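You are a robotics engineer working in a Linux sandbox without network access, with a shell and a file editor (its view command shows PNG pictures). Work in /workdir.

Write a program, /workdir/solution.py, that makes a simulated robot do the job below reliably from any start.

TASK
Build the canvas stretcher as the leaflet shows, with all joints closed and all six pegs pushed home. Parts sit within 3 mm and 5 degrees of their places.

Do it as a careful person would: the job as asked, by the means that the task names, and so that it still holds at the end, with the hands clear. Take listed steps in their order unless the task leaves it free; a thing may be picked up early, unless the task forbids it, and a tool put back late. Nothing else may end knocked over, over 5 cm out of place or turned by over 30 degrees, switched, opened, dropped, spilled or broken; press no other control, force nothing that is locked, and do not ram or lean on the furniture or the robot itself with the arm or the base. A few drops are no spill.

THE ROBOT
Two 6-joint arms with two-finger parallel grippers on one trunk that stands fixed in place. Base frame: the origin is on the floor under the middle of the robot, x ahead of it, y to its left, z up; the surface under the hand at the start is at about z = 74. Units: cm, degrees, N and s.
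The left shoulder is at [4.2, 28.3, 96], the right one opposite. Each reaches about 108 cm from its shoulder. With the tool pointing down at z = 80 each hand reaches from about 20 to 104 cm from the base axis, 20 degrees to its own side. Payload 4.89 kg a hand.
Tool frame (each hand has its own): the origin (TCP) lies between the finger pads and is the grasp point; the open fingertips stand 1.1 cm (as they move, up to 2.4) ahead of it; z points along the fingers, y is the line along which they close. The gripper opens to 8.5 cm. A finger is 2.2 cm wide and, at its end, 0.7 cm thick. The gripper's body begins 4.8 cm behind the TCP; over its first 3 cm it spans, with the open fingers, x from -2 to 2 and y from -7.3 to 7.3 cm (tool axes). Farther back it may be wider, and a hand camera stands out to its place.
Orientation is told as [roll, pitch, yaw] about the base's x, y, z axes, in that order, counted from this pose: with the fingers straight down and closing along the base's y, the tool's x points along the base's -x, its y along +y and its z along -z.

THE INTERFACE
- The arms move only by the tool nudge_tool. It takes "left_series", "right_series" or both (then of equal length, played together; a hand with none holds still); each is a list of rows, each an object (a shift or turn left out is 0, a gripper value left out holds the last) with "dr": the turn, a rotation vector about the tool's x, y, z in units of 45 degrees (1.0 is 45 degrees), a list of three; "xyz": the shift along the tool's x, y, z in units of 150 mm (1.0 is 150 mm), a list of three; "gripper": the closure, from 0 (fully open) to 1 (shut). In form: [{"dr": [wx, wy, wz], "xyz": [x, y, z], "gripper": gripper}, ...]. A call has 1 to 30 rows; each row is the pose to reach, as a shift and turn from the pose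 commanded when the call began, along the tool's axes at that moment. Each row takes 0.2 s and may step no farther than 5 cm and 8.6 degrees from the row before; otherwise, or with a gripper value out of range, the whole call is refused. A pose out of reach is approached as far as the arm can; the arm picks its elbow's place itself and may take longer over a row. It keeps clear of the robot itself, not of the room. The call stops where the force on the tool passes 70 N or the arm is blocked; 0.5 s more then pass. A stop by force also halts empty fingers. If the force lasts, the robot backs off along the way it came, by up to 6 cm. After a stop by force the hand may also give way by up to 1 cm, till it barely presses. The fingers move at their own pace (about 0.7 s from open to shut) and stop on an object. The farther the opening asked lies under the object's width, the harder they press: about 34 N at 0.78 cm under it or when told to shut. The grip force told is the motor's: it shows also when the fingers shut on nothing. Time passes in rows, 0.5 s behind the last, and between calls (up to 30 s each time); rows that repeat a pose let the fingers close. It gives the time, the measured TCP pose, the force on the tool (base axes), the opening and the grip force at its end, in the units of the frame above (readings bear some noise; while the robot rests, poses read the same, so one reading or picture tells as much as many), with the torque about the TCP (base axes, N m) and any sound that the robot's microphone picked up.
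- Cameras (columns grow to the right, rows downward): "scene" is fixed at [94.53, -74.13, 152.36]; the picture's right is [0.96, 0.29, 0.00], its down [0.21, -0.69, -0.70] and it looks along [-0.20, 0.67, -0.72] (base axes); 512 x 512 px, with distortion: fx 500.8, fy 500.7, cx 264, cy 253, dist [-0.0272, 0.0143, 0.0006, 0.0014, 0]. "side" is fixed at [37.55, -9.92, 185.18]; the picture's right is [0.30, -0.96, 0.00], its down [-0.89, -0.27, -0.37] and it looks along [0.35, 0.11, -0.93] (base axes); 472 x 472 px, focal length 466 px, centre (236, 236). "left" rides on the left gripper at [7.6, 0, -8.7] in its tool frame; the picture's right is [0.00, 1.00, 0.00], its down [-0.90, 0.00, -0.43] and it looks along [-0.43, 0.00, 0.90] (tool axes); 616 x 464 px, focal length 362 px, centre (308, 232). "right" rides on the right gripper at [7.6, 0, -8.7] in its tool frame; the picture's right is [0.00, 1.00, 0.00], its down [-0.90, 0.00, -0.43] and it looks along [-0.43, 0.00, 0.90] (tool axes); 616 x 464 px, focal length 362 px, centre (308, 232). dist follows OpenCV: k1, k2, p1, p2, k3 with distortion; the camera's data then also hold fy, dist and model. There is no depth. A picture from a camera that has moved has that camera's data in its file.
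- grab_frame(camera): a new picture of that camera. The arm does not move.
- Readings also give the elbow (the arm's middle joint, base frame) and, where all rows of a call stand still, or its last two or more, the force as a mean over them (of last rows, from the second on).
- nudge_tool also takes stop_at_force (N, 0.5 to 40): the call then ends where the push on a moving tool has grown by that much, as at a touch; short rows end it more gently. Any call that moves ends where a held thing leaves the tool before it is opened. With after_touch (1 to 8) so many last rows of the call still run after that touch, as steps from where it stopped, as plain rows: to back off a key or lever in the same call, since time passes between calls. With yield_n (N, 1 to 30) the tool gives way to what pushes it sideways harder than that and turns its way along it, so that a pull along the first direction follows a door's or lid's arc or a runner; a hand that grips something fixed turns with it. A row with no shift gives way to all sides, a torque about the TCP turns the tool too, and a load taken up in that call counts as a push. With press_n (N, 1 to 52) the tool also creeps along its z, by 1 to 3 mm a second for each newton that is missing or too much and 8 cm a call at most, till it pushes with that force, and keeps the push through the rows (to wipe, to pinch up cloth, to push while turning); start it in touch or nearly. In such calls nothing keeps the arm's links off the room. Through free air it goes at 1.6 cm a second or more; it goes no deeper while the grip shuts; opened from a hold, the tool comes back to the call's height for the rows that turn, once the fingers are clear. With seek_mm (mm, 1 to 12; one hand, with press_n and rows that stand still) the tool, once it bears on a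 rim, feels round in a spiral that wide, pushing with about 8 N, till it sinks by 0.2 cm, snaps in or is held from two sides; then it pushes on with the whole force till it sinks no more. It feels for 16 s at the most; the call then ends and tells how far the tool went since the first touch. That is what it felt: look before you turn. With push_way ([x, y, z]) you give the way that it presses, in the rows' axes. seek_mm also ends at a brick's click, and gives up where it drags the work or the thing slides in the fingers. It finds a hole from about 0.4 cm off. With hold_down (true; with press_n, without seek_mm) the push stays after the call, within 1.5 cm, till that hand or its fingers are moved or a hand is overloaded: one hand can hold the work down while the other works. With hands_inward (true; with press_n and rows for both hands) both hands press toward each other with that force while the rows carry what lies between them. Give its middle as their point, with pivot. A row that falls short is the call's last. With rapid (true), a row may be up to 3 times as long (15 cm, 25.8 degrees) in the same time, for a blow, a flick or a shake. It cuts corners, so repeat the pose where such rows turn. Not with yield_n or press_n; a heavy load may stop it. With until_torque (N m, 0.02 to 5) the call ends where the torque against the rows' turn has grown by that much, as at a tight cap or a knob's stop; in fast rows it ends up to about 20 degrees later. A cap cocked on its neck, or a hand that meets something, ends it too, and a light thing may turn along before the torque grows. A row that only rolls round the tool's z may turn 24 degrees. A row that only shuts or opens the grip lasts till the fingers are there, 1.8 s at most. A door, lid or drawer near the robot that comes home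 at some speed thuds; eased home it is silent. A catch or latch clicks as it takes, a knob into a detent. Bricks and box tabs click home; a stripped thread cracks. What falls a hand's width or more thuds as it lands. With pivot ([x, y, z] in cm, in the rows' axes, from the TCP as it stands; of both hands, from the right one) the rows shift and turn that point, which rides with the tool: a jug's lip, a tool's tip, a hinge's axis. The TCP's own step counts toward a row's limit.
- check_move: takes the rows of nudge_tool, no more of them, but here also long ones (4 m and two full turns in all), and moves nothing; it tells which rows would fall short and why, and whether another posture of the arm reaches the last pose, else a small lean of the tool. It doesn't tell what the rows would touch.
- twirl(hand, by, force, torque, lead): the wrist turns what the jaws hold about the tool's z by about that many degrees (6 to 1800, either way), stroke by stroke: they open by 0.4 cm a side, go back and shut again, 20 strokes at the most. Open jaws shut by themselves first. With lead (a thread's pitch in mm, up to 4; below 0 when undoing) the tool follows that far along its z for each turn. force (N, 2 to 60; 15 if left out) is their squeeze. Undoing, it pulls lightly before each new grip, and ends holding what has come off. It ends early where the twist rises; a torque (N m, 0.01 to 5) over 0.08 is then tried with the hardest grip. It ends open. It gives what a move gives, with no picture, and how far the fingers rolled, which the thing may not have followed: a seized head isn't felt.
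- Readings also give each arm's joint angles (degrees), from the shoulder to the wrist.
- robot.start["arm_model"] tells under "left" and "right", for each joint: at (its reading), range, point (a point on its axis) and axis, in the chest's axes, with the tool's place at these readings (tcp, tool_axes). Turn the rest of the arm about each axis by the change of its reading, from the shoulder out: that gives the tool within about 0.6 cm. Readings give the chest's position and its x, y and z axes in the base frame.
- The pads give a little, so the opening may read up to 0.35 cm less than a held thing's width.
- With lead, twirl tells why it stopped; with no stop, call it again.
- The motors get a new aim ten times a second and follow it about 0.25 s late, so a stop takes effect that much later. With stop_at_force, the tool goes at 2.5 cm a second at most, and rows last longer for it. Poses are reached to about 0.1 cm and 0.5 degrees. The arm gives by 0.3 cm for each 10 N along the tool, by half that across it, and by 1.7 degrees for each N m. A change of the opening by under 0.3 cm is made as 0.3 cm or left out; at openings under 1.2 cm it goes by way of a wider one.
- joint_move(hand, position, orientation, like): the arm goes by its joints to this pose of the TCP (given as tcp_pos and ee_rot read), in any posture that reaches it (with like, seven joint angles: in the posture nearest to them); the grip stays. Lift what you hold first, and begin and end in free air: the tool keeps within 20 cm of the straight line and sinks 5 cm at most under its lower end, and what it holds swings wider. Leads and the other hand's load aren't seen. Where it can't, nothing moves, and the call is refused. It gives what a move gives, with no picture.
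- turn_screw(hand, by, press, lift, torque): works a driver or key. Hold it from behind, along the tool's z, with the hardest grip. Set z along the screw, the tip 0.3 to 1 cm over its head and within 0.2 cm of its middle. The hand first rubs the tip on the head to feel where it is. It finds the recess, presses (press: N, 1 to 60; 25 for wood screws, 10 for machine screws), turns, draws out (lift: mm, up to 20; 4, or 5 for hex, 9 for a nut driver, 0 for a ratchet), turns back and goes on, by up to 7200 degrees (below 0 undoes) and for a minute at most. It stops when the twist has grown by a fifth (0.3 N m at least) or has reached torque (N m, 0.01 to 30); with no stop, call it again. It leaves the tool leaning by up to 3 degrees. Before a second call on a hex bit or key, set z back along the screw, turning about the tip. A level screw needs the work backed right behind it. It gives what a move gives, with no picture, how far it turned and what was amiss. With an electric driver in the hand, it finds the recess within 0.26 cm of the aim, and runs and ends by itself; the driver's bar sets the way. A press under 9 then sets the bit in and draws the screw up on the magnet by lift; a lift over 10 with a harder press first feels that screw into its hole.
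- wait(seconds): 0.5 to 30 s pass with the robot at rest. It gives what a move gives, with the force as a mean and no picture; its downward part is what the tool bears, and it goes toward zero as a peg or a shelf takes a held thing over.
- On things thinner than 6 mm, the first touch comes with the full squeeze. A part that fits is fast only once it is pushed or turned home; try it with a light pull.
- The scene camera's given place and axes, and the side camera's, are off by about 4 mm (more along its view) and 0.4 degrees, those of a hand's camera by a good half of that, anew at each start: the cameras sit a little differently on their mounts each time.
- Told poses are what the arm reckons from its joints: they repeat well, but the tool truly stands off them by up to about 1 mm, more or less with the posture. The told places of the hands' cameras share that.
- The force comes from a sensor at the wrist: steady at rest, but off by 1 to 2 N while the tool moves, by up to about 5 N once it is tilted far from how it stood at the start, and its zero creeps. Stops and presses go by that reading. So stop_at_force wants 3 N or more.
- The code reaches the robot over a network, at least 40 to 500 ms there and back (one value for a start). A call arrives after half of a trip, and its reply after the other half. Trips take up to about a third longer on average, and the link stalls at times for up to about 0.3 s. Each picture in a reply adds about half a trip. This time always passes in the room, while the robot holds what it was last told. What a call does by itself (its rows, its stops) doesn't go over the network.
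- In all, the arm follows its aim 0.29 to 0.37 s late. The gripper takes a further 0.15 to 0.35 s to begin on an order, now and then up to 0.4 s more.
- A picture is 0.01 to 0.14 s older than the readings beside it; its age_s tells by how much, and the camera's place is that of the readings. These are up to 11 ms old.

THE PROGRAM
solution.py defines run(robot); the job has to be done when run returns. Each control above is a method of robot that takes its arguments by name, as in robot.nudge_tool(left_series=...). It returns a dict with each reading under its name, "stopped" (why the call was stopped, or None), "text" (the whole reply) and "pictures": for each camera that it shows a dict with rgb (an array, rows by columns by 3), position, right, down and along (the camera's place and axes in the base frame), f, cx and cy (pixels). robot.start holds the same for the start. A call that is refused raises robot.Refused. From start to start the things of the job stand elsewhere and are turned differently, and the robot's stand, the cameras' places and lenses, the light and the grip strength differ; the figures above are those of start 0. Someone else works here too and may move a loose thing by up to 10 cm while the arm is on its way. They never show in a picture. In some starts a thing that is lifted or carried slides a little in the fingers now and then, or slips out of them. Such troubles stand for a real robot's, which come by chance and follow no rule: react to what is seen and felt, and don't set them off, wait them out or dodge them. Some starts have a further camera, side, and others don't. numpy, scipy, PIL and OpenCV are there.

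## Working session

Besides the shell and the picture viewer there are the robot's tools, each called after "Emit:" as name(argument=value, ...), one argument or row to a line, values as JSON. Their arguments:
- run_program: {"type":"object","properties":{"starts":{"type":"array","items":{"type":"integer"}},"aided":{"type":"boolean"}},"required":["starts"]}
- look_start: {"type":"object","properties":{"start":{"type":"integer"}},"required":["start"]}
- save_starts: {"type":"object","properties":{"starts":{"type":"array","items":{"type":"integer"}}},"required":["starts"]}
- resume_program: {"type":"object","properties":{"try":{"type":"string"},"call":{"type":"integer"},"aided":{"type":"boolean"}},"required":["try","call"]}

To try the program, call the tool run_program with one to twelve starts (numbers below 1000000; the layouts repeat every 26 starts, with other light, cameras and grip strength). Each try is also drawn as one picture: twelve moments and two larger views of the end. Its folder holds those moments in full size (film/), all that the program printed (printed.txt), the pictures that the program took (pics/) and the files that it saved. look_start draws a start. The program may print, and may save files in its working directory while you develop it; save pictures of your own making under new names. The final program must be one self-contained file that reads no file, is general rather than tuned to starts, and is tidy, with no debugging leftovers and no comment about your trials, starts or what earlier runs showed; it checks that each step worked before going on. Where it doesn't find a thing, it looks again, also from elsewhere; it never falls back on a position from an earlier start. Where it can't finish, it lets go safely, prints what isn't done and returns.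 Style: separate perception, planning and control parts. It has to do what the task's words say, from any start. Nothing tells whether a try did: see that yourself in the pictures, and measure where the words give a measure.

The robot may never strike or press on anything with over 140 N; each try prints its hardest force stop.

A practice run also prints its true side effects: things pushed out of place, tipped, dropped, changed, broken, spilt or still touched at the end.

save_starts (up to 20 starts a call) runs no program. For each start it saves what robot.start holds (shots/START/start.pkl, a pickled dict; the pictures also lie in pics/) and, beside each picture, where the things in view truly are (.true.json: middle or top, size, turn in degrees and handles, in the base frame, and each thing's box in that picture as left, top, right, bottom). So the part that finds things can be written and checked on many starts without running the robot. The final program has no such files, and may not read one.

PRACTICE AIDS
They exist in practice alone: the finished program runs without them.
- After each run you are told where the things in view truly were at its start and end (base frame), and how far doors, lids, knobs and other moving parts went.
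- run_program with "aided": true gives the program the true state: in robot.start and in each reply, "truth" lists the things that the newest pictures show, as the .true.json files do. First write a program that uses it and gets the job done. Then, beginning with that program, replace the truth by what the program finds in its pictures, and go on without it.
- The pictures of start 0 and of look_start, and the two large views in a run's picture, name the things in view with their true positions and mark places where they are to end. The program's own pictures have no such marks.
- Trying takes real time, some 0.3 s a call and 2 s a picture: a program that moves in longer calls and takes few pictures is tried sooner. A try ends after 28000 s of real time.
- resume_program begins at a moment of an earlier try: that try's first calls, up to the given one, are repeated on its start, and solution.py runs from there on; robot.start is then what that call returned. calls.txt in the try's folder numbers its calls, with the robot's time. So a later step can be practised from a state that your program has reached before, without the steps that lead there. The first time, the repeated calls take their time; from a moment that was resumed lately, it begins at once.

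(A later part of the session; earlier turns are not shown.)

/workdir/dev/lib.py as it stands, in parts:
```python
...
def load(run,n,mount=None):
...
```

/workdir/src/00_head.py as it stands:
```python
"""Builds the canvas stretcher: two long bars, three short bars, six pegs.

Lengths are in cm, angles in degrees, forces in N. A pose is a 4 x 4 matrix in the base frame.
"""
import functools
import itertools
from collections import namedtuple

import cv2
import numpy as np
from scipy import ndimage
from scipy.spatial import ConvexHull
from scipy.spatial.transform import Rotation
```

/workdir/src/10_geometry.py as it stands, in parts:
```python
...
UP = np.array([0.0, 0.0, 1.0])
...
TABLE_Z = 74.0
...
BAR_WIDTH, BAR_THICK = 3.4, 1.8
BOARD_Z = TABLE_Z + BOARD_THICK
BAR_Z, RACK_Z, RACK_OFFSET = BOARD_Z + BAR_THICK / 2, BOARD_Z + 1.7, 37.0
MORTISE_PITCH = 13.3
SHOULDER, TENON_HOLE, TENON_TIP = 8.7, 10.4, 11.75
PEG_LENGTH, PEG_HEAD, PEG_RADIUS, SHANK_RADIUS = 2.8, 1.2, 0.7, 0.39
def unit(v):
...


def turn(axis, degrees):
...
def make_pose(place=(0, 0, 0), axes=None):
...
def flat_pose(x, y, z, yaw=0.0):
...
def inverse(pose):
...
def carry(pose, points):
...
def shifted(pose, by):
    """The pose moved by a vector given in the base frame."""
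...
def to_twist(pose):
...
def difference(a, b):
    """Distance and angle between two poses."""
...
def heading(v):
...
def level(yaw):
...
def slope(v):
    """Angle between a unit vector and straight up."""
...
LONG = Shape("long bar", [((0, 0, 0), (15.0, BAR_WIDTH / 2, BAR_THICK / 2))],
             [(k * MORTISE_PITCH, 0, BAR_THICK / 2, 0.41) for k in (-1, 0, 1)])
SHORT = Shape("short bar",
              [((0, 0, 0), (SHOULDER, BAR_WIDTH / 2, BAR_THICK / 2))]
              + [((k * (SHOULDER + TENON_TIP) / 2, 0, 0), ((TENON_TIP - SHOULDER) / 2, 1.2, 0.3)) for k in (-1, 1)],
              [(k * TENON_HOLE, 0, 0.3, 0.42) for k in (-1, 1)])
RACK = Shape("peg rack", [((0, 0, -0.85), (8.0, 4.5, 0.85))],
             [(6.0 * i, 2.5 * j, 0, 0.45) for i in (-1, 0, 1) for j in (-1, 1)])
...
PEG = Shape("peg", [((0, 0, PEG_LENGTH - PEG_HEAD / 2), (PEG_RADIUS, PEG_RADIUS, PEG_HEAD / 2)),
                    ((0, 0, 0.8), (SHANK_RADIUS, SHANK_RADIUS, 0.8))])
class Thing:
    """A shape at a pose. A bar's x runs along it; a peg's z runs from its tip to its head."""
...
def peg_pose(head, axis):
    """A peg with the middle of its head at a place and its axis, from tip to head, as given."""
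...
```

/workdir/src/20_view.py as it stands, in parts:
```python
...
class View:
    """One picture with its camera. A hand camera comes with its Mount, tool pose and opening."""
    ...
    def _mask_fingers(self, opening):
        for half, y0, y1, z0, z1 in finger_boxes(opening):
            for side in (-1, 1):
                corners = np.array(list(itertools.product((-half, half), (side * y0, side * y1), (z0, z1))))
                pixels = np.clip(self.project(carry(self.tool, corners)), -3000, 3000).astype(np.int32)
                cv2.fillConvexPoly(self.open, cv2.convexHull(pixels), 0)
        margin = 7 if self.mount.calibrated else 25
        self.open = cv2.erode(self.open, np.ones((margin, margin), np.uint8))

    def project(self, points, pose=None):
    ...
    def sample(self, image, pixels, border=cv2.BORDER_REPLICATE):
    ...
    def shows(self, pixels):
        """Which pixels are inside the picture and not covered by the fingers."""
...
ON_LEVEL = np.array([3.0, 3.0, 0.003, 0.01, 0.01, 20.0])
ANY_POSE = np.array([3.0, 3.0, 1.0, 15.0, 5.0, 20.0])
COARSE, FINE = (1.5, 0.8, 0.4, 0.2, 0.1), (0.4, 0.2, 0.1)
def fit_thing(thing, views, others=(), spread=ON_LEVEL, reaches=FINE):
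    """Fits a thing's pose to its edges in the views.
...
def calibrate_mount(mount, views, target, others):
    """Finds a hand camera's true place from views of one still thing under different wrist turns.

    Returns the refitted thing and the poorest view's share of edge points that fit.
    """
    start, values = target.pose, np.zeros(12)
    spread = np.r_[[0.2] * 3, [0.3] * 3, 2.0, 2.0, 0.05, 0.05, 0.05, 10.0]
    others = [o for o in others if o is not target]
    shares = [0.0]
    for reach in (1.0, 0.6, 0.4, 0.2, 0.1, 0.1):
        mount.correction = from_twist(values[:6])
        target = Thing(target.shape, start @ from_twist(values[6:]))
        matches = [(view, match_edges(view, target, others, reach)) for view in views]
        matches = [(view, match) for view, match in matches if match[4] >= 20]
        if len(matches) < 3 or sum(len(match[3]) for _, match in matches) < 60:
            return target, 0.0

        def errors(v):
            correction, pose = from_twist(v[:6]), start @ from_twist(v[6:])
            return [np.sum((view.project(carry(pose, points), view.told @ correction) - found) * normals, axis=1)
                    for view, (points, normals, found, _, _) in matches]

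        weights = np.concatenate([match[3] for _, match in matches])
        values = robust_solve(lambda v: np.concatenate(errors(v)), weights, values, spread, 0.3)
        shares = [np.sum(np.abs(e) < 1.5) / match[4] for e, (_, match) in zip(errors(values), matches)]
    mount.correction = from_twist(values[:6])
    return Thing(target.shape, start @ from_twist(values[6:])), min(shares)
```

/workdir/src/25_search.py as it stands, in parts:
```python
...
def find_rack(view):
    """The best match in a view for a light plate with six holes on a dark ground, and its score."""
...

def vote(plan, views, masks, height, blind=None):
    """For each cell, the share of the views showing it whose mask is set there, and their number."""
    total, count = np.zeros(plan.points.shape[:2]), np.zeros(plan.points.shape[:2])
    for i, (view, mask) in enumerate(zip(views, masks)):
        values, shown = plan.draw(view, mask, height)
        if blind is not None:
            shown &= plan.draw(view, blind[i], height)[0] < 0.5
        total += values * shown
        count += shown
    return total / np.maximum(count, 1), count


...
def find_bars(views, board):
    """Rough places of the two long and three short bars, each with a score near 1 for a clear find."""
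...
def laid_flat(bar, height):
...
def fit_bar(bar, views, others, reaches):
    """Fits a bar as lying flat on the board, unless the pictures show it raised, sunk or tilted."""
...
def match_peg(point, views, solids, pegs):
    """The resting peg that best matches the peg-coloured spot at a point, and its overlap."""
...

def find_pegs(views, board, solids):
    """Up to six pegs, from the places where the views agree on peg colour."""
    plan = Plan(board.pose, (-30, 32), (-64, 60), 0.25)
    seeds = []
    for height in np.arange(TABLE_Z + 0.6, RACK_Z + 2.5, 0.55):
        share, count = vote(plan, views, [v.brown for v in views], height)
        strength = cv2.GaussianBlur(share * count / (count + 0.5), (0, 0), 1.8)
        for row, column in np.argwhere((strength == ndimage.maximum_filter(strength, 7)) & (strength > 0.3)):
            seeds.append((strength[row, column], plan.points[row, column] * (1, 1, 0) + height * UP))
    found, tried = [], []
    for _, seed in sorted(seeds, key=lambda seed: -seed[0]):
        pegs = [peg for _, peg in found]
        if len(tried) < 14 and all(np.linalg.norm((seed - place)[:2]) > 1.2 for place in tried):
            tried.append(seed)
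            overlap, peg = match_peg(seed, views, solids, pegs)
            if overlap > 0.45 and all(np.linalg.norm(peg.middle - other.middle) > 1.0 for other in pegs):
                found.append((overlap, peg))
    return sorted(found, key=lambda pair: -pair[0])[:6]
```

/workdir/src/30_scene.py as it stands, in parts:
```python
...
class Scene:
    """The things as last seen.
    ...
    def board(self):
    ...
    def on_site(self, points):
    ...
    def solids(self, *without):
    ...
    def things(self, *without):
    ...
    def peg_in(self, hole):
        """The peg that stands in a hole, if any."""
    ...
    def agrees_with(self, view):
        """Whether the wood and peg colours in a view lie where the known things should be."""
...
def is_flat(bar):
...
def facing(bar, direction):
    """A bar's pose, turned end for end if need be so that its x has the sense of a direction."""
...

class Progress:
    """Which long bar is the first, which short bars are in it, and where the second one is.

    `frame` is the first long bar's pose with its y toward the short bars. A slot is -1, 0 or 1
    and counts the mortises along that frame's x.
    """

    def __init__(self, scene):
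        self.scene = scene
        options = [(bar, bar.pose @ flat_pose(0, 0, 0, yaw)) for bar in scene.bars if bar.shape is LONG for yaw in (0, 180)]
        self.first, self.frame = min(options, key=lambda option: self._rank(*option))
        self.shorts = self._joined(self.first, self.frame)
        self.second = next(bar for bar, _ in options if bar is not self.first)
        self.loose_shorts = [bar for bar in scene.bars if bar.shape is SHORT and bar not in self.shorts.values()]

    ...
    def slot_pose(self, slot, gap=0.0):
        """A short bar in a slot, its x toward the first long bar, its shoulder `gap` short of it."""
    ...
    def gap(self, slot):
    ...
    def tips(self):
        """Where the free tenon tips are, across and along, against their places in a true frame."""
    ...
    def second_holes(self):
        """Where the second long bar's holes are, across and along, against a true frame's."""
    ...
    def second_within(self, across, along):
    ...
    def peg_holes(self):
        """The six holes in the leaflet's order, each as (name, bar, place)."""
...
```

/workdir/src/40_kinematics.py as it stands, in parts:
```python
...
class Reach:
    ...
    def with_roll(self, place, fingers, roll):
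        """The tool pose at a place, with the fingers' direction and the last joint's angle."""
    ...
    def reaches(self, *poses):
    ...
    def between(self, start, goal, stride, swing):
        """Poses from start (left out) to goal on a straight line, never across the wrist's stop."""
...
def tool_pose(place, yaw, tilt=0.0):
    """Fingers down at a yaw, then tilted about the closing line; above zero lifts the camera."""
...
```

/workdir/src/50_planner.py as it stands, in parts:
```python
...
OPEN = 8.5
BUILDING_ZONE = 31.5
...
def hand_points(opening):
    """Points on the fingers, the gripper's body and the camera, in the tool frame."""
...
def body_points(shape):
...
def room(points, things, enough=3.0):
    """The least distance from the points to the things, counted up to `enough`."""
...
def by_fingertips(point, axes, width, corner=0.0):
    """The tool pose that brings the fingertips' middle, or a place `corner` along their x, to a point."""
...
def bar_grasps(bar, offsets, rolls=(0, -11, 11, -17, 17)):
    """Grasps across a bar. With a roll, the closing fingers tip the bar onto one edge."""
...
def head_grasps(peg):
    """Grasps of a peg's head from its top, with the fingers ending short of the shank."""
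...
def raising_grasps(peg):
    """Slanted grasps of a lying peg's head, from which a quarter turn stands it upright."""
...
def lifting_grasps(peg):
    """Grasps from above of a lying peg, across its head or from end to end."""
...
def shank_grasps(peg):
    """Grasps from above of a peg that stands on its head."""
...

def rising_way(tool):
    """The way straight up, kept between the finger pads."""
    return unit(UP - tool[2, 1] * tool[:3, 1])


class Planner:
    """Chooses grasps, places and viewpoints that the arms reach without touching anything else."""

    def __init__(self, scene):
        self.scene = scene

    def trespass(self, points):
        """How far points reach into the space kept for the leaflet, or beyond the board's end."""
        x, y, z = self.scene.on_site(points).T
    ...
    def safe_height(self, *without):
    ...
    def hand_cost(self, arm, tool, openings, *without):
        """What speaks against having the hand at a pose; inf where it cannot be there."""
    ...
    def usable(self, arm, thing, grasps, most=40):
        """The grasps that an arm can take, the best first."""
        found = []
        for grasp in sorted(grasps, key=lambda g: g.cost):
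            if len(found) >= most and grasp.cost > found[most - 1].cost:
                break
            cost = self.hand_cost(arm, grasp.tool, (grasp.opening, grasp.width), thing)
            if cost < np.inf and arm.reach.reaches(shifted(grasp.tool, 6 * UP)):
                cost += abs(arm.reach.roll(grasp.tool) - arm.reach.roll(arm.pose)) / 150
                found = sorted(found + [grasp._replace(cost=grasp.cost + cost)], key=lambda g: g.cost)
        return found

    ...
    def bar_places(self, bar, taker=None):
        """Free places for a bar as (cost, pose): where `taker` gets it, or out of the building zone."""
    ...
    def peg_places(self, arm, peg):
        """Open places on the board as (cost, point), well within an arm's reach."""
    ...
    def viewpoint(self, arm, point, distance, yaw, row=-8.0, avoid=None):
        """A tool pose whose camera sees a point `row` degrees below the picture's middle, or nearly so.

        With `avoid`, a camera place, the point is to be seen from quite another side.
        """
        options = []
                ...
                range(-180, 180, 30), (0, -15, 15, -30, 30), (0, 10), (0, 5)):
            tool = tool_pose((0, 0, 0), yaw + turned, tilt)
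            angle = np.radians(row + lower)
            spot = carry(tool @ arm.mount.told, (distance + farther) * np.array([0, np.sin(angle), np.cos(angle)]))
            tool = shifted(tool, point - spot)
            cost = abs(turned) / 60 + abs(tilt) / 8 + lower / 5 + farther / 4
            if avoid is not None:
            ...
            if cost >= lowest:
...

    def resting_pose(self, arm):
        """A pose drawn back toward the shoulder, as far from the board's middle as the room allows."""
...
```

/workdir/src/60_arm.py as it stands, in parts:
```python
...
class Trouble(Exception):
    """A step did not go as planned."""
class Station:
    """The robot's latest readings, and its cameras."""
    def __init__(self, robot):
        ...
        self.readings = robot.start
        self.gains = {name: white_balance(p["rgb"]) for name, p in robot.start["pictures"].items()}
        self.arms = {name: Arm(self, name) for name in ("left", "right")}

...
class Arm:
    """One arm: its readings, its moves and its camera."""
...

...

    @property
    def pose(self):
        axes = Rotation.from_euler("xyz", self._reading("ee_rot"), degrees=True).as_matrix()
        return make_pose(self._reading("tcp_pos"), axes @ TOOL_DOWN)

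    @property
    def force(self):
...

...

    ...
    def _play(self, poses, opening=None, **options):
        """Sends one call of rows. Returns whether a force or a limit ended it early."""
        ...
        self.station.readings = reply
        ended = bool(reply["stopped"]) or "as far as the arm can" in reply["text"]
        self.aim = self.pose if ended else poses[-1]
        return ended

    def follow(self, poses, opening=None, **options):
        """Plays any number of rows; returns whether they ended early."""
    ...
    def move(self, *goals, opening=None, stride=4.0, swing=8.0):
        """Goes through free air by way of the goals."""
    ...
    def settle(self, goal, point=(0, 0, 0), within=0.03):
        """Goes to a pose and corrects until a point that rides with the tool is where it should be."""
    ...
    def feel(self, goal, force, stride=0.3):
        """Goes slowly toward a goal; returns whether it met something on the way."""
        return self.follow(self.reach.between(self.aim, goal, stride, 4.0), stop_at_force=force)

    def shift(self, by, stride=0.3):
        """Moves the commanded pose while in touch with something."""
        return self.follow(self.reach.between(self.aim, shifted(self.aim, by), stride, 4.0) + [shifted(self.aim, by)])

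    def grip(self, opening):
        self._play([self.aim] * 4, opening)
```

```bash
cd /workdir; python3 - <<'E'
p='/workdir/src/50_planner.py'; s=open(p).read()
s=s.replace('''            tool = tool_pose((0, 0, 0), yaw + turned, tilt)
            angle = np.radians(row + lower)
            spot = carry(tool @ arm.mount.told, (distance + farther) * np.array([0, np.sin(angle), np.cos(angle)]))
            tool = shifted(tool, point - spot)
''','''            tool = sighting(arm, point, distance + farther, yaw + turned, tilt, row + lower)
''')
s=s.replace('''class Planner:''','''def tool_yaw(tool):
    return heading(tool[:3, 1]) - 90


def sighting(arm, point, distance, yaw, tilt=0.0, row=-8.0):
    """The tool pose whose camera has a point at a distance, `row` degrees below the picture's middle."""
    tool = tool_pose((0, 0, 0), yaw, tilt)
    spot = distance * np.array([0, np.sin(np.radians(row)), np.cos(np.radians(row))])
    return shifted(tool, point - carry(tool @ arm.mount.told, spot))


def within_reach(arm, tool):
    """The pose, drawn toward the shoulder as far as it takes to reach it, and how far that is."""
    inward = level(heading(arm.reach.base - tool[:3, 3]))
    for pull in range(0, 200):
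        if arm.reach.spare(shifted(tool, pull * inward)) > 0.5:
            return shifted(tool, pull * inward), pull
    return tool, np.inf


def calibration_poses(arm, point):
    """Views of one point under many wrist turns and from several distances."""
    poses = []
    for roll, distance, row in ((-90, 25, -20), (-140, 19, -8), (-45, 19, -8), (0, 17, 5),
                                (45, 19, -8), (140, 19, -8), (90, 25, -20), (0, 28, 10)):
        yaw = tool_yaw(arm.reach.with_roll(point, -UP, roll))
        poses.append(within_reach(arm, sighting(arm, point, distance, yaw, 0, row))[0])
    return [pose for pose in poses if arm.reach.reaches(pose)]


class Planner:''')
s=s.replace('''        """A tool pose whose camera sees a point `row` degrees below the picture's middle, or nearly so.
''','''        """The reachable pose nearest to the wanted sighting of a point, or None.
''')
s=s.replace('''    def __init__(self, scene):
        self.scene = scene

    def trespass''','''    def __init__(self, scene):
        self.scene = scene
        self.variety = 0.0
        self.dice = np.random.default_rng(0)

    def trespass''')
s=s.replace('''        found = []
        for grasp in sorted(grasps, key=lambda g: g.cost):''','''        found = []
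        grasps = [grasp._replace(cost=grasp.cost + self.variety * self.dice.random()) for grasp in grasps]
        for grasp in sorted(grasps, key=lambda g: g.cost):''')
s=s.replace('''    def resting_pose(self, arm):''','''    def survey_poses(self, builder, helper):
        """Views from high above that cover the board twice over, as (arm, pose)."""
        site, views = self.scene.site, []
        for y, way in ((-3, -90), (11, -90), (24, -90), (37, -90), (14, 90), (30, 90), (42, 90), (54, 90), (66, 90), (58, -90)):
            point, yaw = carry(site, (0, y, BAR_Z)), heading(site[:3, 0]) + way
            options = [(arm, *within_reach(arm, sighting(arm, point, 35, yaw, 0, -12))) for arm in (builder, helper)]
            arm, pose, _ = min(options, key=lambda option: option[2] + 3 * (option[0] is helper))
            if arm.reach.reaches(pose):
                views.append((arm, pose))
        return sorted(views, key=lambda view: view[0] is builder)

    def resting_pose(self, arm):''')
open(p,'w').write(s)

p='/workdir/src/20_view.py'; s=open(p).read()
s=s.replace('''    spread = np.r_[[0.2] * 3, [0.3] * 3, 2.0, 2.0, 0.05, 0.05, 0.05, 10.0]
''','''    spread = np.r_[[0.2] * 3, [0.3] * 3, (2.0, 2.0, 0.05, 0.05, 0.05, 10.0) if target.shape is RACK else ANY_POSE]
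''')
s=s.replace('''    for reach in (1.0, 0.6, 0.4, 0.2, 0.1, 0.1):
        mount''','''    for reach in (1.2, 0.8, 0.6, 0.4, 0.2, 0.1, 0.1):
        mount''')
s=s.replace("Returns the refitted thing and the poorest view's share","Returns the refitted thing and the middle view's share").replace("values[6:])), min(shares)","values[6:])), float(np.median(shares))")
open(p,'w').write(s)

p='/workdir/src/25_search.py'; s=open(p).read()
s=s.replace('''def find_pegs(views''','''def fit_peg(peg, views, others):
    """Fits a peg as it was guessed to rest, unless two or more pictures show it leaning."""
    lying = abs(peg.pose[2, 2]) < 0.5
    spread = (2.0, 0.003, 2.0, 0.01, 20.0, 0.01) if lying else (2.0, 2.0, 0.003, 0.01, 0.01, 0.01)
    resting = fit_thing(peg, views, others, spread, (0.3, 0.15, 0.1))
    if len(views) < 2 or resting[1] > 0.85:
        return resting
    free = fit_thing(resting[0], views, others, (1.0, 1.0, 1.0, 20.0, 20.0, 0.01), (0.4, 0.3, 0.15, 0.1))
    return free if free[1] > resting[1] + 0.1 else resting


def find_pegs(views''')
open(p,'w').write(s)

p='/workdir/src/10_geometry.py'; s=open(p).read()
s=s.replace('''    @property
    def holes(self):''','''    @property
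    def head(self):
        return carry(self.pose, (0, 0, PEG_LENGTH - PEG_HEAD / 2))

    @property
    def holes(self):''')
open(p,'w').write(s)
E
cat > src/70_worker.py <<'E'


# ======================================================================================
# Control: looking, taking and putting down
# ======================================================================================

class Worker:
    """Uses one arm at a time to look at things and to move them."""

    def __init__(self, robot):
        self.station = Station(robot)
        self.scene = self.planner = self.builder = self.helper = None
        self.active = None
        self.resting = set()
        self.load = self.held = None

    @property
    def arms(self):
        return [arm for arm in (self.builder, self.helper) if arm.mount.calibrated]

    # ---- moving through free air

    def travel(self, arm, *goals, opening=None):
        """Goes up until hand and load are above everything, then to the goals, keeping above it."""
        self.take_turn(arm)
        self._fly(arm, goals, opening)

    def _fly(self, arm, goals, opening=None):
        body = np.r_[hand_points(0.0), hand_points(OPEN)]
        floor, stride, swing = TABLE_Z + 7, 4.0, 8.0
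        if self.scene is not None:
            floor = self.planner.safe_height()
        if self.load is not None:
            thing = self.load.thing
            body = np.r_[hand_points(round(self.load.grasp.width, 1)), carry(self.held, thing.shape.corners)]
            floor, stride, swing = self.planner.safe_height(thing) + 0.7 * (thing.shape is not PEG), 2.5, 6.0

        def raised(pose):
            return shifted(pose, max(0.0, floor - carry(pose, body)[:, 2].min()) * UP)

        if raised(arm.aim)[2, 3] > arm.aim[2, 3] + 0.5:
            arm.move(raised(arm.aim), stride=1.5)
        way = [arm.aim]
        for goal in goals:
            way += [raised(pose) for pose in arm.reach.between(way[-1], raised(goal), stride, swing)]
        if goals:
            arm.move(*way[1:], opening=opening, stride=4.8, swing=8.4)

    def take_turn(self, arm):
        """Makes an arm the working one, after drawing the other back."""
        for other in self.station.arms.values():
            if other is not arm and self.scene is not None:
                self.rest(other)
        self.resting.discard(arm)
        self.active = arm

    def rest(self, arm):
        if arm not in self.resting:
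            self.active = arm
            self._fly(arm, [shifted(arm.aim, max(0.0, 90 - arm.aim[2, 3]) * UP), self.planner.resting_pose(arm)])
            self.resting.add(arm)

    # ---- looking

    def set_up(self):
        """Finds the rack, picks the arm that builds there, and measures its camera."""
        for rack in self._rack_candidates():
            arms = sorted(self.station.arms.values(), key=lambda arm: np.linalg.norm(arm.reach.base - rack.middle))
            arm = arms[0]
            yaw = tool_yaw(arm.reach.with_roll(rack.middle, -UP, 0.0))
            self.travel(arm, within_reach(arm, sighting(arm, rack.middle, 34, yaw))[0], opening=OPEN)
            view = arm.view()
            score, rack = find_rack(view)
            if score > 0.2:
                rack = fit_thing(rack, [view], reaches=COARSE)[0]
                self.builder, self.helper = arms
                self.scene = Scene(Thing(RACK, toward_board(rack, view)))
                self.planner = Planner(self.scene)
                if self.calibrate(arm, self.scene.rack):
                    return
                self.scene = None
        raise Trouble("the peg rack was not found")

    def _rack_candidates(self):
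        """Likely places of the rack: first from the start's pictures, then from a sweep of each hand."""
        station = self.station
        pictures = station.robot.start["pictures"]
        views = [View(pictures[name], station.gains[name]) for name in pictures if name not in station.arms]
        views += [arm.view(pictures[name]) for name, arm in station.arms.items()]
        doubtful = []
        for view in views:
            score, rack = find_rack(view)
            if score > 0.4:
                yield rack
            elif score > 0.15:
                doubtful.append((score, rack))
        yield from (rack for _, rack in sorted(doubtful, key=lambda pair: -pair[0]))
        for arm in station.arms.values():
            for more in (0, -15, 15):
                place = arm.reach.base + 66 * level(arm.first_heading + more) + 14 * UP
                self.travel(arm, arm.reach.with_roll(place, -UP, 0.0), opening=OPEN)
                score, rack = find_rack(arm.view())
                if score > 0.15:
                    yield rack

    def calibrate(self, arm, target):
        views = []
        for pose in calibration_poses(arm, target.middle):
            self.travel(arm, pose, opening=OPEN)
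            views.append(arm.view())
        fitted, share = calibrate_mount(arm.mount, views, target, self.scene.things(target))
        arm.mount.calibrated = share > 0.65
        if arm.mount.calibrated:
            target.pose = laid_flat(fitted, RACK_Z).pose if target.shape is RACK else fitted.pose
        else:
            arm.mount.correction = np.eye(4)
        return arm.mount.calibrated

    def survey(self):
        """Looks over the whole board and finds every part anew."""
        scene, views = self.scene, {self.builder: [], self.helper: []}
        for arm, pose in self.planner.survey_poses(self.builder, self.helper):
            self.travel(arm, shifted(pose, self.planner.variety * self.planner.dice.uniform(-1, 0, 3)), opening=OPEN)
            views[arm].append(arm.view())
        every = views[self.builder] + views[self.helper]
        rack, share, _ = fit_thing(scene.rack, views[self.builder], reaches=COARSE)
        if share < 0.5:
            view, (_, rack) = max(((view, find_rack(view)) for view in views[self.builder]), key=lambda pair: pair[1][0])
            rack = fit_thing(Thing(RACK, facing(rack, scene.site[:3, 0])), [view], reaches=COARSE)[0]
        scene.rack.pose = rack.pose
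        found = find_bars(every, scene.board)
        if min(score for score, _ in found) < 0.5:
            raise Trouble("not all five bars were found")
        scene.bars = [bar for _, bar in found]
        scene.pegs = [peg for _, peg in find_pegs(every, scene.board, [scene.board] + scene.solids())]
        if views[self.helper] and not self.helper.mount.calibrated:
            targets = sorted(scene.bars, key=lambda bar: abs(scene.on_site(bar.middle)[0]) / 4
                             - min(8.0, self.helper.reach.spare(tool_pose(bar.middle + 12 * UP, 0))))
            any(self.calibrate(self.helper, bar) for bar in targets[:2])
        for bar in scene.bars:
            fits = [fit_bar(bar, near, scene.things(bar), COARSE) for arm in views
                    if (near := [view for view in views[arm] if 0 < view.depth(bar.middle) < 50])]
            if fits:
                bar.pose = max(fits, key=lambda fit: fit[1] * fit[2])[0].pose
        scene.pegs = [peg for _, peg in find_pegs(every, scene.board, [scene.board] + scene.solids())]

    def look(self, arm, point, distance, yaw, row=-8.0, avoid=None):
        pose = self.planner.viewpoint(arm, point, distance, yaw, row, avoid)
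        if pose is None:
            raise Trouble(f"the {arm.name} hand cannot get a view of {np.round(point, 1)}")
        self.travel(arm, pose, opening=OPEN)
        return arm.view()

    def expect(self, view):
        if not self.scene.agrees_with(view):
            raise Trouble("things are not where they were")

    def refit(self, views, *things, reaches=(0.8, 0.4, 0.2, 0.1), spread=ON_LEVEL):
        """Updates things that lie flat from new views."""
        for thing in things:
            start = laid_flat(thing, RACK_Z if thing.shape is RACK else BAR_Z)
            fitted, share, hits = fit_thing(start, views, self.scene.things(thing), spread, reaches)
            if share < 0.5 or hits < 12:
                raise Trouble(f"a {thing.shape.name} is not seen where it should be")
            thing.pose = fitted.pose

    def inspect(self, arm, thing, yaw):
        """Takes a close look at a bar or a peg and updates its pose."""
        scene = self.scene
        if thing.shape is PEG:
            views = [self.look(arm, thing.middle, 18, yaw, 5)]
            if not any(scene.peg_in(hole) is thing for hole in scene.rack.holes):
                views.append(self.look(arm, thing.middle, 18, yaw, 5, views[0].pose[:3, 3]))
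            _, guess = match_peg(thing.head, views, [scene.board] + scene.solids(), [p for p in scene.pegs if p is not thing])
            fitted, share, _ = fit_peg(guess, views, scene.things(thing)) if guess else (None, 0.0, 0)
        else:
            distance = 27 if thing.shape is LONG else 23
            views = [self.look(arm, thing.middle, distance, yaw, -3)]
            fitted, share, _ = fit_bar(thing, views, scene.things(thing), COARSE)
            if share < 0.75 or not is_flat(fitted):
                views.append(self.look(arm, thing.middle, distance, yaw, -3, views[0].pose[:3, 3]))
                fitted, share, _ = fit_bar(thing, views, scene.things(thing), COARSE)
        if share < 0.5:
            raise Trouble(f"a {thing.shape.name} is not seen where it should be")
        thing.pose = fitted.pose
        self.expect(views[-1])

    # ---- taking and putting down

    def take(self, transfer):
        """Closes the hand on a thing where it lies."""
        arm, thing, grasp, _ = transfer
        above = shifted(grasp.tool, 2.5 * rising_way(grasp.tool))
        self.travel(arm, above, opening=grasp.opening)
        arm.settle(arm.aim @ inverse(arm.aim) @ shifted(above, (arm.aim[2, 3] - above[2, 3]) * UP), within=0.05)
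        if arm.feel(above, 6, 0.5) or arm.feel(shifted(grasp.tool, 0.1 * UP), 6):
            raise Trouble(f"the fingers met something on their way to a {thing.shape.name}")
        arm.settle(grasp.tool, (0, 0, 2))
        arm.grip(max(0.0, grasp.width - 1.2))
        if not -0.45 < arm.opening - grasp.width < 0.2:
            raise Trouble(f"the grip on a {thing.shape.name} failed")
        self.load, self.held = transfer, grasp.held

    def lift_to(self, goal):
        """Carries the load to above a pose, turning a bar where it has room to turn."""
        arm, tool = self.load.arm, goal @ inverse(self.held)
        if self.load.thing.shape is PEG:
            return self.travel(arm, tool)
        start, site = arm.aim, self.scene.site
        body = carry(self.held, self.load.thing.shape.corners)

        def inward(pose):
            return shifted(pose, -max(0.0, self.scene.on_site(pose[:3, 3])[0]) * site[:3, 0])

        def cost(way):
            poses = [p for a, b in zip([start] + way, way) for p in arm.reach.between(a, b, 5.0, 15.0)]
            return max(self.planner.trespass(carry(shifted(p, 4 * UP), body)) for p in poses) + 0.01 * len(poses)

        self.travel(arm, *min(([tool], [inward(start), inward(tool), tool]), key=cost))

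    def put_down(self, goal):
        """Carries the load to a pose, lowers it until it is borne, and lets go."""
        self.lift_to(goal)
        arm, tool = self.load.arm, goal @ inverse(self.held)
        arm.settle(shifted(tool, (arm.aim[2, 3] - tool[2, 3]) * UP), within=0.05)
        if not arm.feel(shifted(tool, 0.5 * UP), 5, 0.4):
            arm.feel(shifted(tool, -0.05 * UP), 4, 0.1)
        early = arm.pose[2, 3] - tool[2, 3]
        self.release()
        if early > 1.0:
            raise Trouble("the load met something before it was down")

    def release(self):
        arm, thing, grasp, _ = self.load
        thing.pose = arm.pose @ self.held
        self.load = None
        arm.grip(grasp.opening)
        arm.move(shifted(arm.aim, 2.5 * rising_way(arm.aim)), stride=0.8)

    def relocate(self, thing, plan):
        """Moves a thing as `plan()` says, which is asked again after a close look. False if it has no way."""
        transfer = plan()
        if transfer is None:
            return False
        self.inspect(transfer.arm, thing, tool_yaw(transfer.grasp.tool))
        transfer = plan()
        if transfer is None:
            raise Trouble(f"a {thing.shape.name} cannot be taken as it lies")
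        self.take(transfer)
        self.put_down(transfer.goal)
        return True

    def recover(self):
        """After trouble: puts down whatever is in the hand, and lifts the hand clear."""
        arm = self.active
        if arm is None:
            return
        arm.grip(None)
        if self.load is not None and abs(arm.opening - self.load.grasp.width) < 0.6:
            home = self.load.grasp.tool @ self.load.grasp.held
            if carry(arm.pose @ self.held, self.load.thing.shape.corners)[:, 2].min() > BOARD_Z + 0.5:
                with contextlib.suppress(Trouble):
                    self.put_down(home)
            if self.load is not None:
                with contextlib.suppress(Trouble):
                    arm.feel(shifted(arm.aim, (home[2, 3] - (arm.pose @ self.held)[2, 3]) * UP), 4, 0.2)
        self.load = None
        arm.grip(min(OPEN, arm.opening + 1.0))
        self._fly(arm, [])
E
cat > src/80_job.py <<'E'


# ======================================================================================
# Control: the steps of the leaflet
# ======================================================================================

ANYWHERE = (0, -1.5, 1.5, -3, 3, -4.5, 4.5, -6, 6)
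ENTRY = TENON_TIP - SHOULDER


class Job:
    """Looks at how far the work has come, does the next step, and starts over after any trouble."""

    def __init__(self, robot):
        self.worker = Worker(robot)
        self.pressed = set()

    @property
    def scene(self):
        return self.worker.scene

    @property
    def planner(self):
        return self.worker.planner

    @property
    def outward(self):
        """The sign of the site's x that leads away from the robot."""
        return 1 if self.scene.site[:3, 0] @ self.scene.rack.middle > 0 else -1

    def run(self):
        worker = self.worker
        worker.set_up()
        stale, troubles, in_a_row = True, 0, 0
        for _ in range(150):
            try:
                if stale:
                    worker.survey()
                    stale = False
                if not self.next_step():
                    return
                in_a_row = 0
            except Trouble as trouble:
                print(f"Looking again: {trouble}")
                troubles, in_a_row, stale = troubles + 1, in_a_row + 1, True
                if troubles > 25 or in_a_row > 7:
                    raise
                worker.recover()
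            self.planner.variety = min(3.0, 1.0 * max(0, in_a_row - 1))

    def next_step(self):
        """Does the step that is due. False when none is left."""
        state = Progress(self.scene)
        if state.second_within(0.5, 0.2):
            return self.next_peg(state)
        holes = list(self.scene.rack.holes) + [hole for _, _, hole in state.peg_holes()]
        placed = [self.scene.peg_in(hole) for hole in holes]
        loose = [peg for peg in self.scene.pegs if peg not in placed]
        for peg in sorted(loose, key=lambda peg: (slope(peg.pose[:3, 2]) > 20, -room(peg.middle[None], self.scene.things(peg)))):
            if self.stow_peg(peg):
                return True
        self.next_bar(state)
        return True

    # ---- bars

    def move_bar(self, bar, arms, goals):
        def plan():
            options = (self.planner.transfer(arm, bar, bar_grasps(bar, ANYWHERE), goals()) for arm in arms)
            return next((option for option in options if option), None)
        return self.worker.relocate(bar, plan)

    def park(self, bar):
        """Moves a bar out of the building zone, or else a neighbour that keeps the fingers from it."""
        others = sorted(self.scene.solids(bar, self.scene.rack), key=lambda other: room(carry(bar.pose, body_points(bar.shape)), [other], 9))
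        state = Progress(self.scene)
        for candidate in [bar] + [o for o in others if o in state.loose_shorts + [state.second]][:1]:
            if self.move_bar(candidate, self.worker.arms, lambda: self.planner.bar_places(candidate)):
                return
        raise Trouble(f"a {bar.shape.name} is in the way and cannot be moved")

    def bring(self, bar, goal):
        """Carries a bar to a pose, or one stage nearer to where the building hand can take it."""
        worker = self.worker
        if self.move_bar(bar, [worker.builder], lambda: [(0.0, goal), (0.0, goal @ flat_pose(0, 0, 0, 180))]):
            return
        if not self.move_bar(bar, worker.arms[::-1], lambda: self.planner.bar_places(bar, worker.builder)):
            self.park(bar)

    def next_bar(self, state):
        scene, site, out = self.scene, self.scene.site, self.outward
        slot = next((slot for slot in (out, 0, -out) if slot not in state.shorts), None)
        offset = -out * MORTISE_PITCH / 2 if slot == out and -out not in state.shorts else 0.0
        seat = site @ flat_pose(offset, BAR_WIDTH / 2 + 0.03, BAR_Z)
        off = to_twist(inverse(seat) @ state.frame)
        seated = is_flat(state.first) and abs(off[0]) < 1.0 and abs(off[1]) + 0.1 * abs(off[5]) < 0.25

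        if slot is None:
            due, staged = state.second, state.frame @ flat_pose(0, 2 * TENON_HOLE + ENTRY + 1.5, 0)
        else:
            staged = state.slot_pose(slot, ENTRY + 1.5)
            due = min(state.loose_shorts, key=lambda bar: np.linalg.norm(bar.middle - staged[:3, 3]))
        for bar in state.loose_shorts + [state.second]:
            if scene.on_site(carry(bar.pose, bar.shape.corners))[:, 1].min() < BUILDING_ZONE and not (seated and bar is due):
                return self.park(bar)
        if not seated:
            return self.seat_first(state, seat)
        for joined in state.shorts:
            if state.gap(joined) > 0.25 and not state.second_within(0.6, ENTRY - 0.3):
                return self.join_short(state.shorts[joined], joined)
        ready = state.second_within(2.0, ENTRY + 3.0) if slot is None else near_pose(due, staged, 2.0, 8)
        if not ready:
            return self.bring(due, staged)
        return self.join_second() if slot is None else self.join_short(due, slot)

    def slide(self, bar, offsets, goal):
        """Plans a grip for sliding a bar along the board."""
        grasps = [grasp for grasp in bar_grasps(bar, offsets, rolls=(0,))]
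        return self.planner.transfer(self.worker.builder, bar, grasps, [(0.0, goal)], sliding=True)

    def seat_first(self, state, seat):
        """Lays the first long bar, with any short bars that are in it, against the rack."""
        worker, arm, bar = self.worker, self.worker.builder, state.first
        beside = seat @ flat_pose(0, 3.0, 0)
        if not state.shorts and not near_pose(bar, beside, 4.0, 10):
            return self.bring(bar, beside)
        worker.inspect(arm, bar, heading(state.frame[:3, 0]) - 90)
        worker.refit([arm.view()], self.scene.rack)
        state = Progress(self.scene)
        bar.pose = state.frame
        seat = self.scene.site @ flat_pose(self.scene.on_site(seat[:3, 3])[0], BAR_WIDTH / 2 + 0.03, BAR_Z)
        transfer = self.slide(bar, (0, -4, 4, -6.5, 6.5, -9, 9, -11.5, 11.5, -13, 13), seat)
        if transfer is None and 0 in state.shorts:
            middle = state.shorts[0]
            transfer = self.slide(middle, (0, -3, 3), seat @ inverse(state.frame) @ middle.pose)
        if transfer is None:
            transfer = self.slide(bar, (0, -4, 4, -6.5, 6.5, -9, 9), seat @ flat_pose(0, 3.0, 0))
        if transfer is None:
            raise Trouble("the first long bar cannot be slid to the rack")
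        worker.take(transfer)
        riders = [(thing, inverse(transfer.thing.pose) @ thing.pose) for thing in [bar, *state.shorts.values()]]
        arm.feel(transfer.goal @ inverse(worker.held), 6, 0.15)
        worker.release()
        base = transfer.thing.pose
        for thing, place in riders:
            thing.pose = base @ place
        self.review()

    def review(self):
        """Looks at the work from above and updates the bars that are part of it."""
        worker, state = self.worker, Progress(self.scene)
        yaw = heading(state.frame[:3, 0])
        views = [worker.look(worker.builder, carry(state.frame, (0, 7, 0)), 29, yaw + 90, -8)]
        if state.shorts:
            views.append(worker.look(worker.builder, carry(state.frame, (0, 16, 0)), 29, yaw - 90, -8))
        bars = [state.first, *state.shorts.values()] + [state.second] * state.second_within(3.0, 8.0)
        worker.refit(views, self.scene.rack, *bars)
        worker.refit(views, *bars, reaches=(0.2, 0.1))
        worker.expect(views[-1])
        return Progress(self.scene)

    def line_up(self, bar, partners, wanted):
        """Steers the held bar, by pictures, to the pose that `wanted()` gives."""
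        worker, arm = self.worker, self.worker.builder
        for _ in range(5):
            bar.pose = arm.pose @ worker.held
            view = arm.view()
            worker.refit([view], bar, *partners, reaches=(0.3, 0.15, 0.1), spread=(1.0, 1.0, 0.003, 0.01, 0.01, 0.1))
            worker.held = inverse(arm.pose) @ bar.pose
            error = to_twist(inverse(wanted()) @ bar.pose)
            across, along = (error[1], error[0]) if bar.shape is SHORT else error[:2]
            across += np.radians(error[5]) * TENON_TIP * (bar.shape is SHORT)
            if abs(across) < 0.02 and abs(along) < 0.1 and abs(error[5]) < 0.15:
                return
            if arm.feel(wanted() @ inverse(bar.pose) @ arm.aim, 6, 0.15):
                raise Trouble(f"a {bar.shape.name} met something while being lined up")

    def join_short(self, bar, slot):
        """Pushes a short bar's tenon into a mortise of the first long bar."""
        worker, arm, state = self.worker, self.worker.builder, Progress(self.scene)
        first, toward = state.first, -state.frame[:3, 1]
        view = worker.look(arm, carry(state.slot_pose(slot), (3, 0, 0)), 23, heading(toward) + 180, -8)
        worker.refit([view], bar, first, reaches=COARSE)
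        worker.expect(view)
        bar.pose = facing(bar, toward)
        state = Progress(self.scene)
        grasps = [g for g in bar_grasps(bar, (6.5, 5.5), rolls=(0,)) if g.tool[:3, 0] @ toward > 0]
        transfer = self.planner.transfer(arm, bar, grasps, [(0.0, state.slot_pose(slot))], sliding=True)
        if transfer is None:
            raise Trouble("a short bar cannot be gripped before its mortise")
        worker.take(transfer)
        if slot not in state.shorts:
            self.line_up(bar, [first], lambda: Progress(self.scene).slot_pose(slot, ENTRY + 0.35))
        home = Progress(self.scene).slot_pose(slot, -0.04)
        arm.feel(shifted(arm.aim, ((home[:3, 3] - bar.middle) @ toward) * toward), 6, 0.08)
        worker.release()
        view = worker.look(arm, carry(state.slot_pose(slot), (3, 0, 0)), 23, heading(toward) + 180, -8)
        worker.refit([view], bar, first, reaches=COARSE)
        worker.expect(view)

    def join_second(self):
        """Sets the three free tenons in line and pushes the second long bar onto them."""
        worker, arm = self.worker, self.worker.builder
        state = self.review()
        if not state.second_within(0.6, ENTRY - 0.3):
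            across = state.tips()[:, 0]
            target = across[1 + self.outward]
            for slot in (0, -self.outward):
                if abs(across[1 + slot] - target) > 0.07:
                    return self.swing_short(state, slot, target - across[1 + slot])
        bar, middle, frame = state.second, state.shorts[0], state.frame
        bar.pose, middle.pose = facing(bar, frame[:3, 0]), facing(middle, frame[:3, 1])
        home = frame @ flat_pose(0, 2 * TENON_HOLE, 0)
        out = self.outward
        grasps = [g for g in bar_grasps(bar, (-4 * out, -5 * out), rolls=(0,)) if g.tool[:3, 0] @ frame[:3, 0] * out > 0]
        grasps += [g._replace(cost=g.cost + 2) for g in bar_grasps(bar, (4 * out, 5 * out), rolls=(0,))
                   if g.tool[:3, 0] @ frame[:3, 0] * out < 0]
        transfer = self.planner.transfer(arm, bar, grasps, [(0.0, home)], sliding=True)
        if transfer is None:
            raise Trouble("the second long bar cannot be gripped before the tenons")
        worker.take(transfer)
        if not state.second_within(0.6, ENTRY - 0.3):
            spread = state.tips()[:, 0]
            beside = (spread.max() + spread.min()) / 2 - spread[1]

            def before_tips():
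                return make_pose(carry(middle.pose, (TENON_TIP, 0, 0)), frame[:3, :3]) @ flat_pose(beside, BAR_WIDTH / 2 + 0.4, 0)

            self.line_up(bar, [middle], before_tips)
            if arm.feel(shifted(arm.aim, -1.3 * frame[:3, 1]), 5, 0.06):
                worker.release()
                raise Trouble("the second long bar did not go onto the tenons")
        bar.pose = arm.pose @ worker.held
        arm.feel(shifted(arm.aim, (home[:3, 3] - 0.3 * frame[:3, 1] - bar.middle) * (1, 1, 0)), 6, 0.06)
        worker.release()
        self.review()

    def swing_short(self, state, slot, by):
        """Swings a short bar in its mortise so that its free tip moves across."""
        worker, arm, bar = self.worker, self.worker.builder, state.shorts[slot]
        bar.pose = facing(bar, state.frame[:3, 1])
        root = make_pose((-TENON_HOLE, 0, 0))
        goal = bar.pose @ root @ flat_pose(0, 0, 0, -np.degrees(by / (TENON_HOLE + TENON_TIP))) @ inverse(root)
        transfer = self.slide(bar, (5.5, 4, 2), goal)
        if transfer is None:
            raise Trouble("a short bar cannot be gripped to set it in line")
        worker.take(transfer)
        arm.feel(goal @ inverse(bar.pose) @ arm.aim, 5, 0.05)
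        worker.release()

    # ---- pegs

    def upright_goals(self, hole, depth):
        return [(0.0, flat_pose(*(hole - depth * UP), yaw)) for yaw in range(0, 360, 15)]

    def plan_peg(self, peg, holes):
        """A transfer of a peg, standing or lying, into one of the holes."""
        lean = slope(peg.pose[:3, 2])
        if lean > 110:
            return None
        grasps, depth = (head_grasps(peg), 1.3) if lean < 70 else (raising_grasps(peg), 0.75)
        goals = [(np.linalg.norm(hole - peg.middle) / 30, pose) for hole in holes for _, pose in self.upright_goals(hole, depth)]
        return self.planner.transfer(self.worker.builder, peg, list(grasps), goals)

    def stow_peg(self, peg):
        """Stands a loose peg in the rack, or takes a step toward that. False if nothing can be done."""
        rack = self.scene.rack
        holes = [hole for hole in rack.holes if self.scene.peg_in(hole) is None and room(hole[None] + UP, self.scene.things(peg, rack)) > 0.9]
        return self.set_peg(peg, rack, holes) or self.lay_out_peg(peg)

    def set_peg(self, peg, host, holes):
        worker = self.worker
        transfer = self.plan_peg(peg, holes)
        if transfer is None:
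            return False
        worker.inspect(transfer.arm, peg, tool_yaw(transfer.grasp.tool))
        transfer = self.plan_peg(peg, holes)
        if transfer is None:
            return False
        worker.take(transfer)
        self.insert_peg(transfer, host)
        return True

    def insert_peg(self, transfer, host):
        """Guides the held peg's tip into a hole and lets go of it there."""
        worker, (arm, peg, _, goal) = self.worker, transfer
        index = int(np.argmin(np.linalg.norm(host.holes - goal[:3, 3], axis=1)))
        depth = host.holes[index][2] - goal[2, 3]
        for aside in (0.0, 0.0, 0.2, -0.2):
            worker.lift_to(goal)
            view = arm.view()
            peg.pose = arm.pose @ worker.held
            worker.refit([view], host, spread=(1.0, 1.0, 0.003, 0.01, 0.01, 0.3))
            peg.pose = fit_held_peg(peg, view).pose
            worker.held = inverse(arm.pose) @ peg.pose
            hole = host.holes[index] + aside * level(tool_yaw(arm.pose))
            righting = Rotation.align_vectors([UP], [peg.pose[:3, 2]])[0].as_matrix()
            goal = make_pose(hole - depth * UP, righting @ peg.pose[:3, :3])
            tool = goal @ inverse(worker.held)
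            if arm.feel(shifted(tool, (depth + 0.6) * UP), 6, 0.4):
                raise Trouble("a peg met something above its hole")
            arm.settle(shifted(tool, (depth + 0.4) * UP), worker.held[:3, 3], 0.02)
            arm.feel(tool, 8, 0.08)
            if hole[2] - (arm.pose @ worker.held)[2, 3] > 0.4:
                worker.release()
                peg.pose = peg_pose(host.holes[index] + PEG_HEAD / 2 * UP, UP)
                return
        raise Trouble("a peg does not go into its hole")

    def lay_out_peg(self, peg):
        """Moves a peg to an open place, lying with its tip away from the robot unless it stands."""
        def plan():
            lean = slope(peg.pose[:3, 2])
            grasps = list(head_grasps(peg) if lean < 70 else lifting_grasps(peg) if lean < 110 else shank_grasps(peg))
            goals = []
            for cost, point in self.planner.peg_places(self.worker.builder, peg):
                away = heading(point - self.worker.builder.reach.base)
                for yaw in (0, -40, 40):
                    if lean < 70:
                        goals.append((cost, flat_pose(*point, away + 3 * yaw)))
                    elif lean < 110:
                        goals.append((cost + abs(yaw) / 40, peg_pose(point + PEG_RADIUS * UP, -level(away + yaw))))
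                    else:
                        goals += toppling_poses(point, away + yaw, cost + abs(yaw) / 40)
            options = (self.planner.transfer(arm, peg, grasps, goals) for arm in self.worker.arms)
            return next((option for option in options if option), None)
        return self.worker.relocate(peg, plan)

    def next_peg(self, state):
        """Sets or presses the next peg of the frame. False when all six are home."""
        scene = self.scene
        holes = state.peg_holes()
        for name, bar, hole in holes:
            peg = scene.peg_in(hole)
            if peg is not None and name in self.pressed:
                continue
            self.pressed.discard(name)
            if peg is not None:
                self.press_peg(name, bar, peg)
                return True
            placed = [scene.peg_in(place) for _, _, place in holes]
            spare = sorted((p for p in scene.pegs if p not in placed), key=lambda p: np.linalg.norm(p.middle - hole))
            for peg in spare:
                if slope(peg.pose[:3, 2]) < 20 and self.set_peg(peg, bar, [hole]):
                    return True
            if any(self.stow_peg(peg) for peg in spare):
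                return True
            raise Trouble("no peg is at hand for the next hole")
        return False

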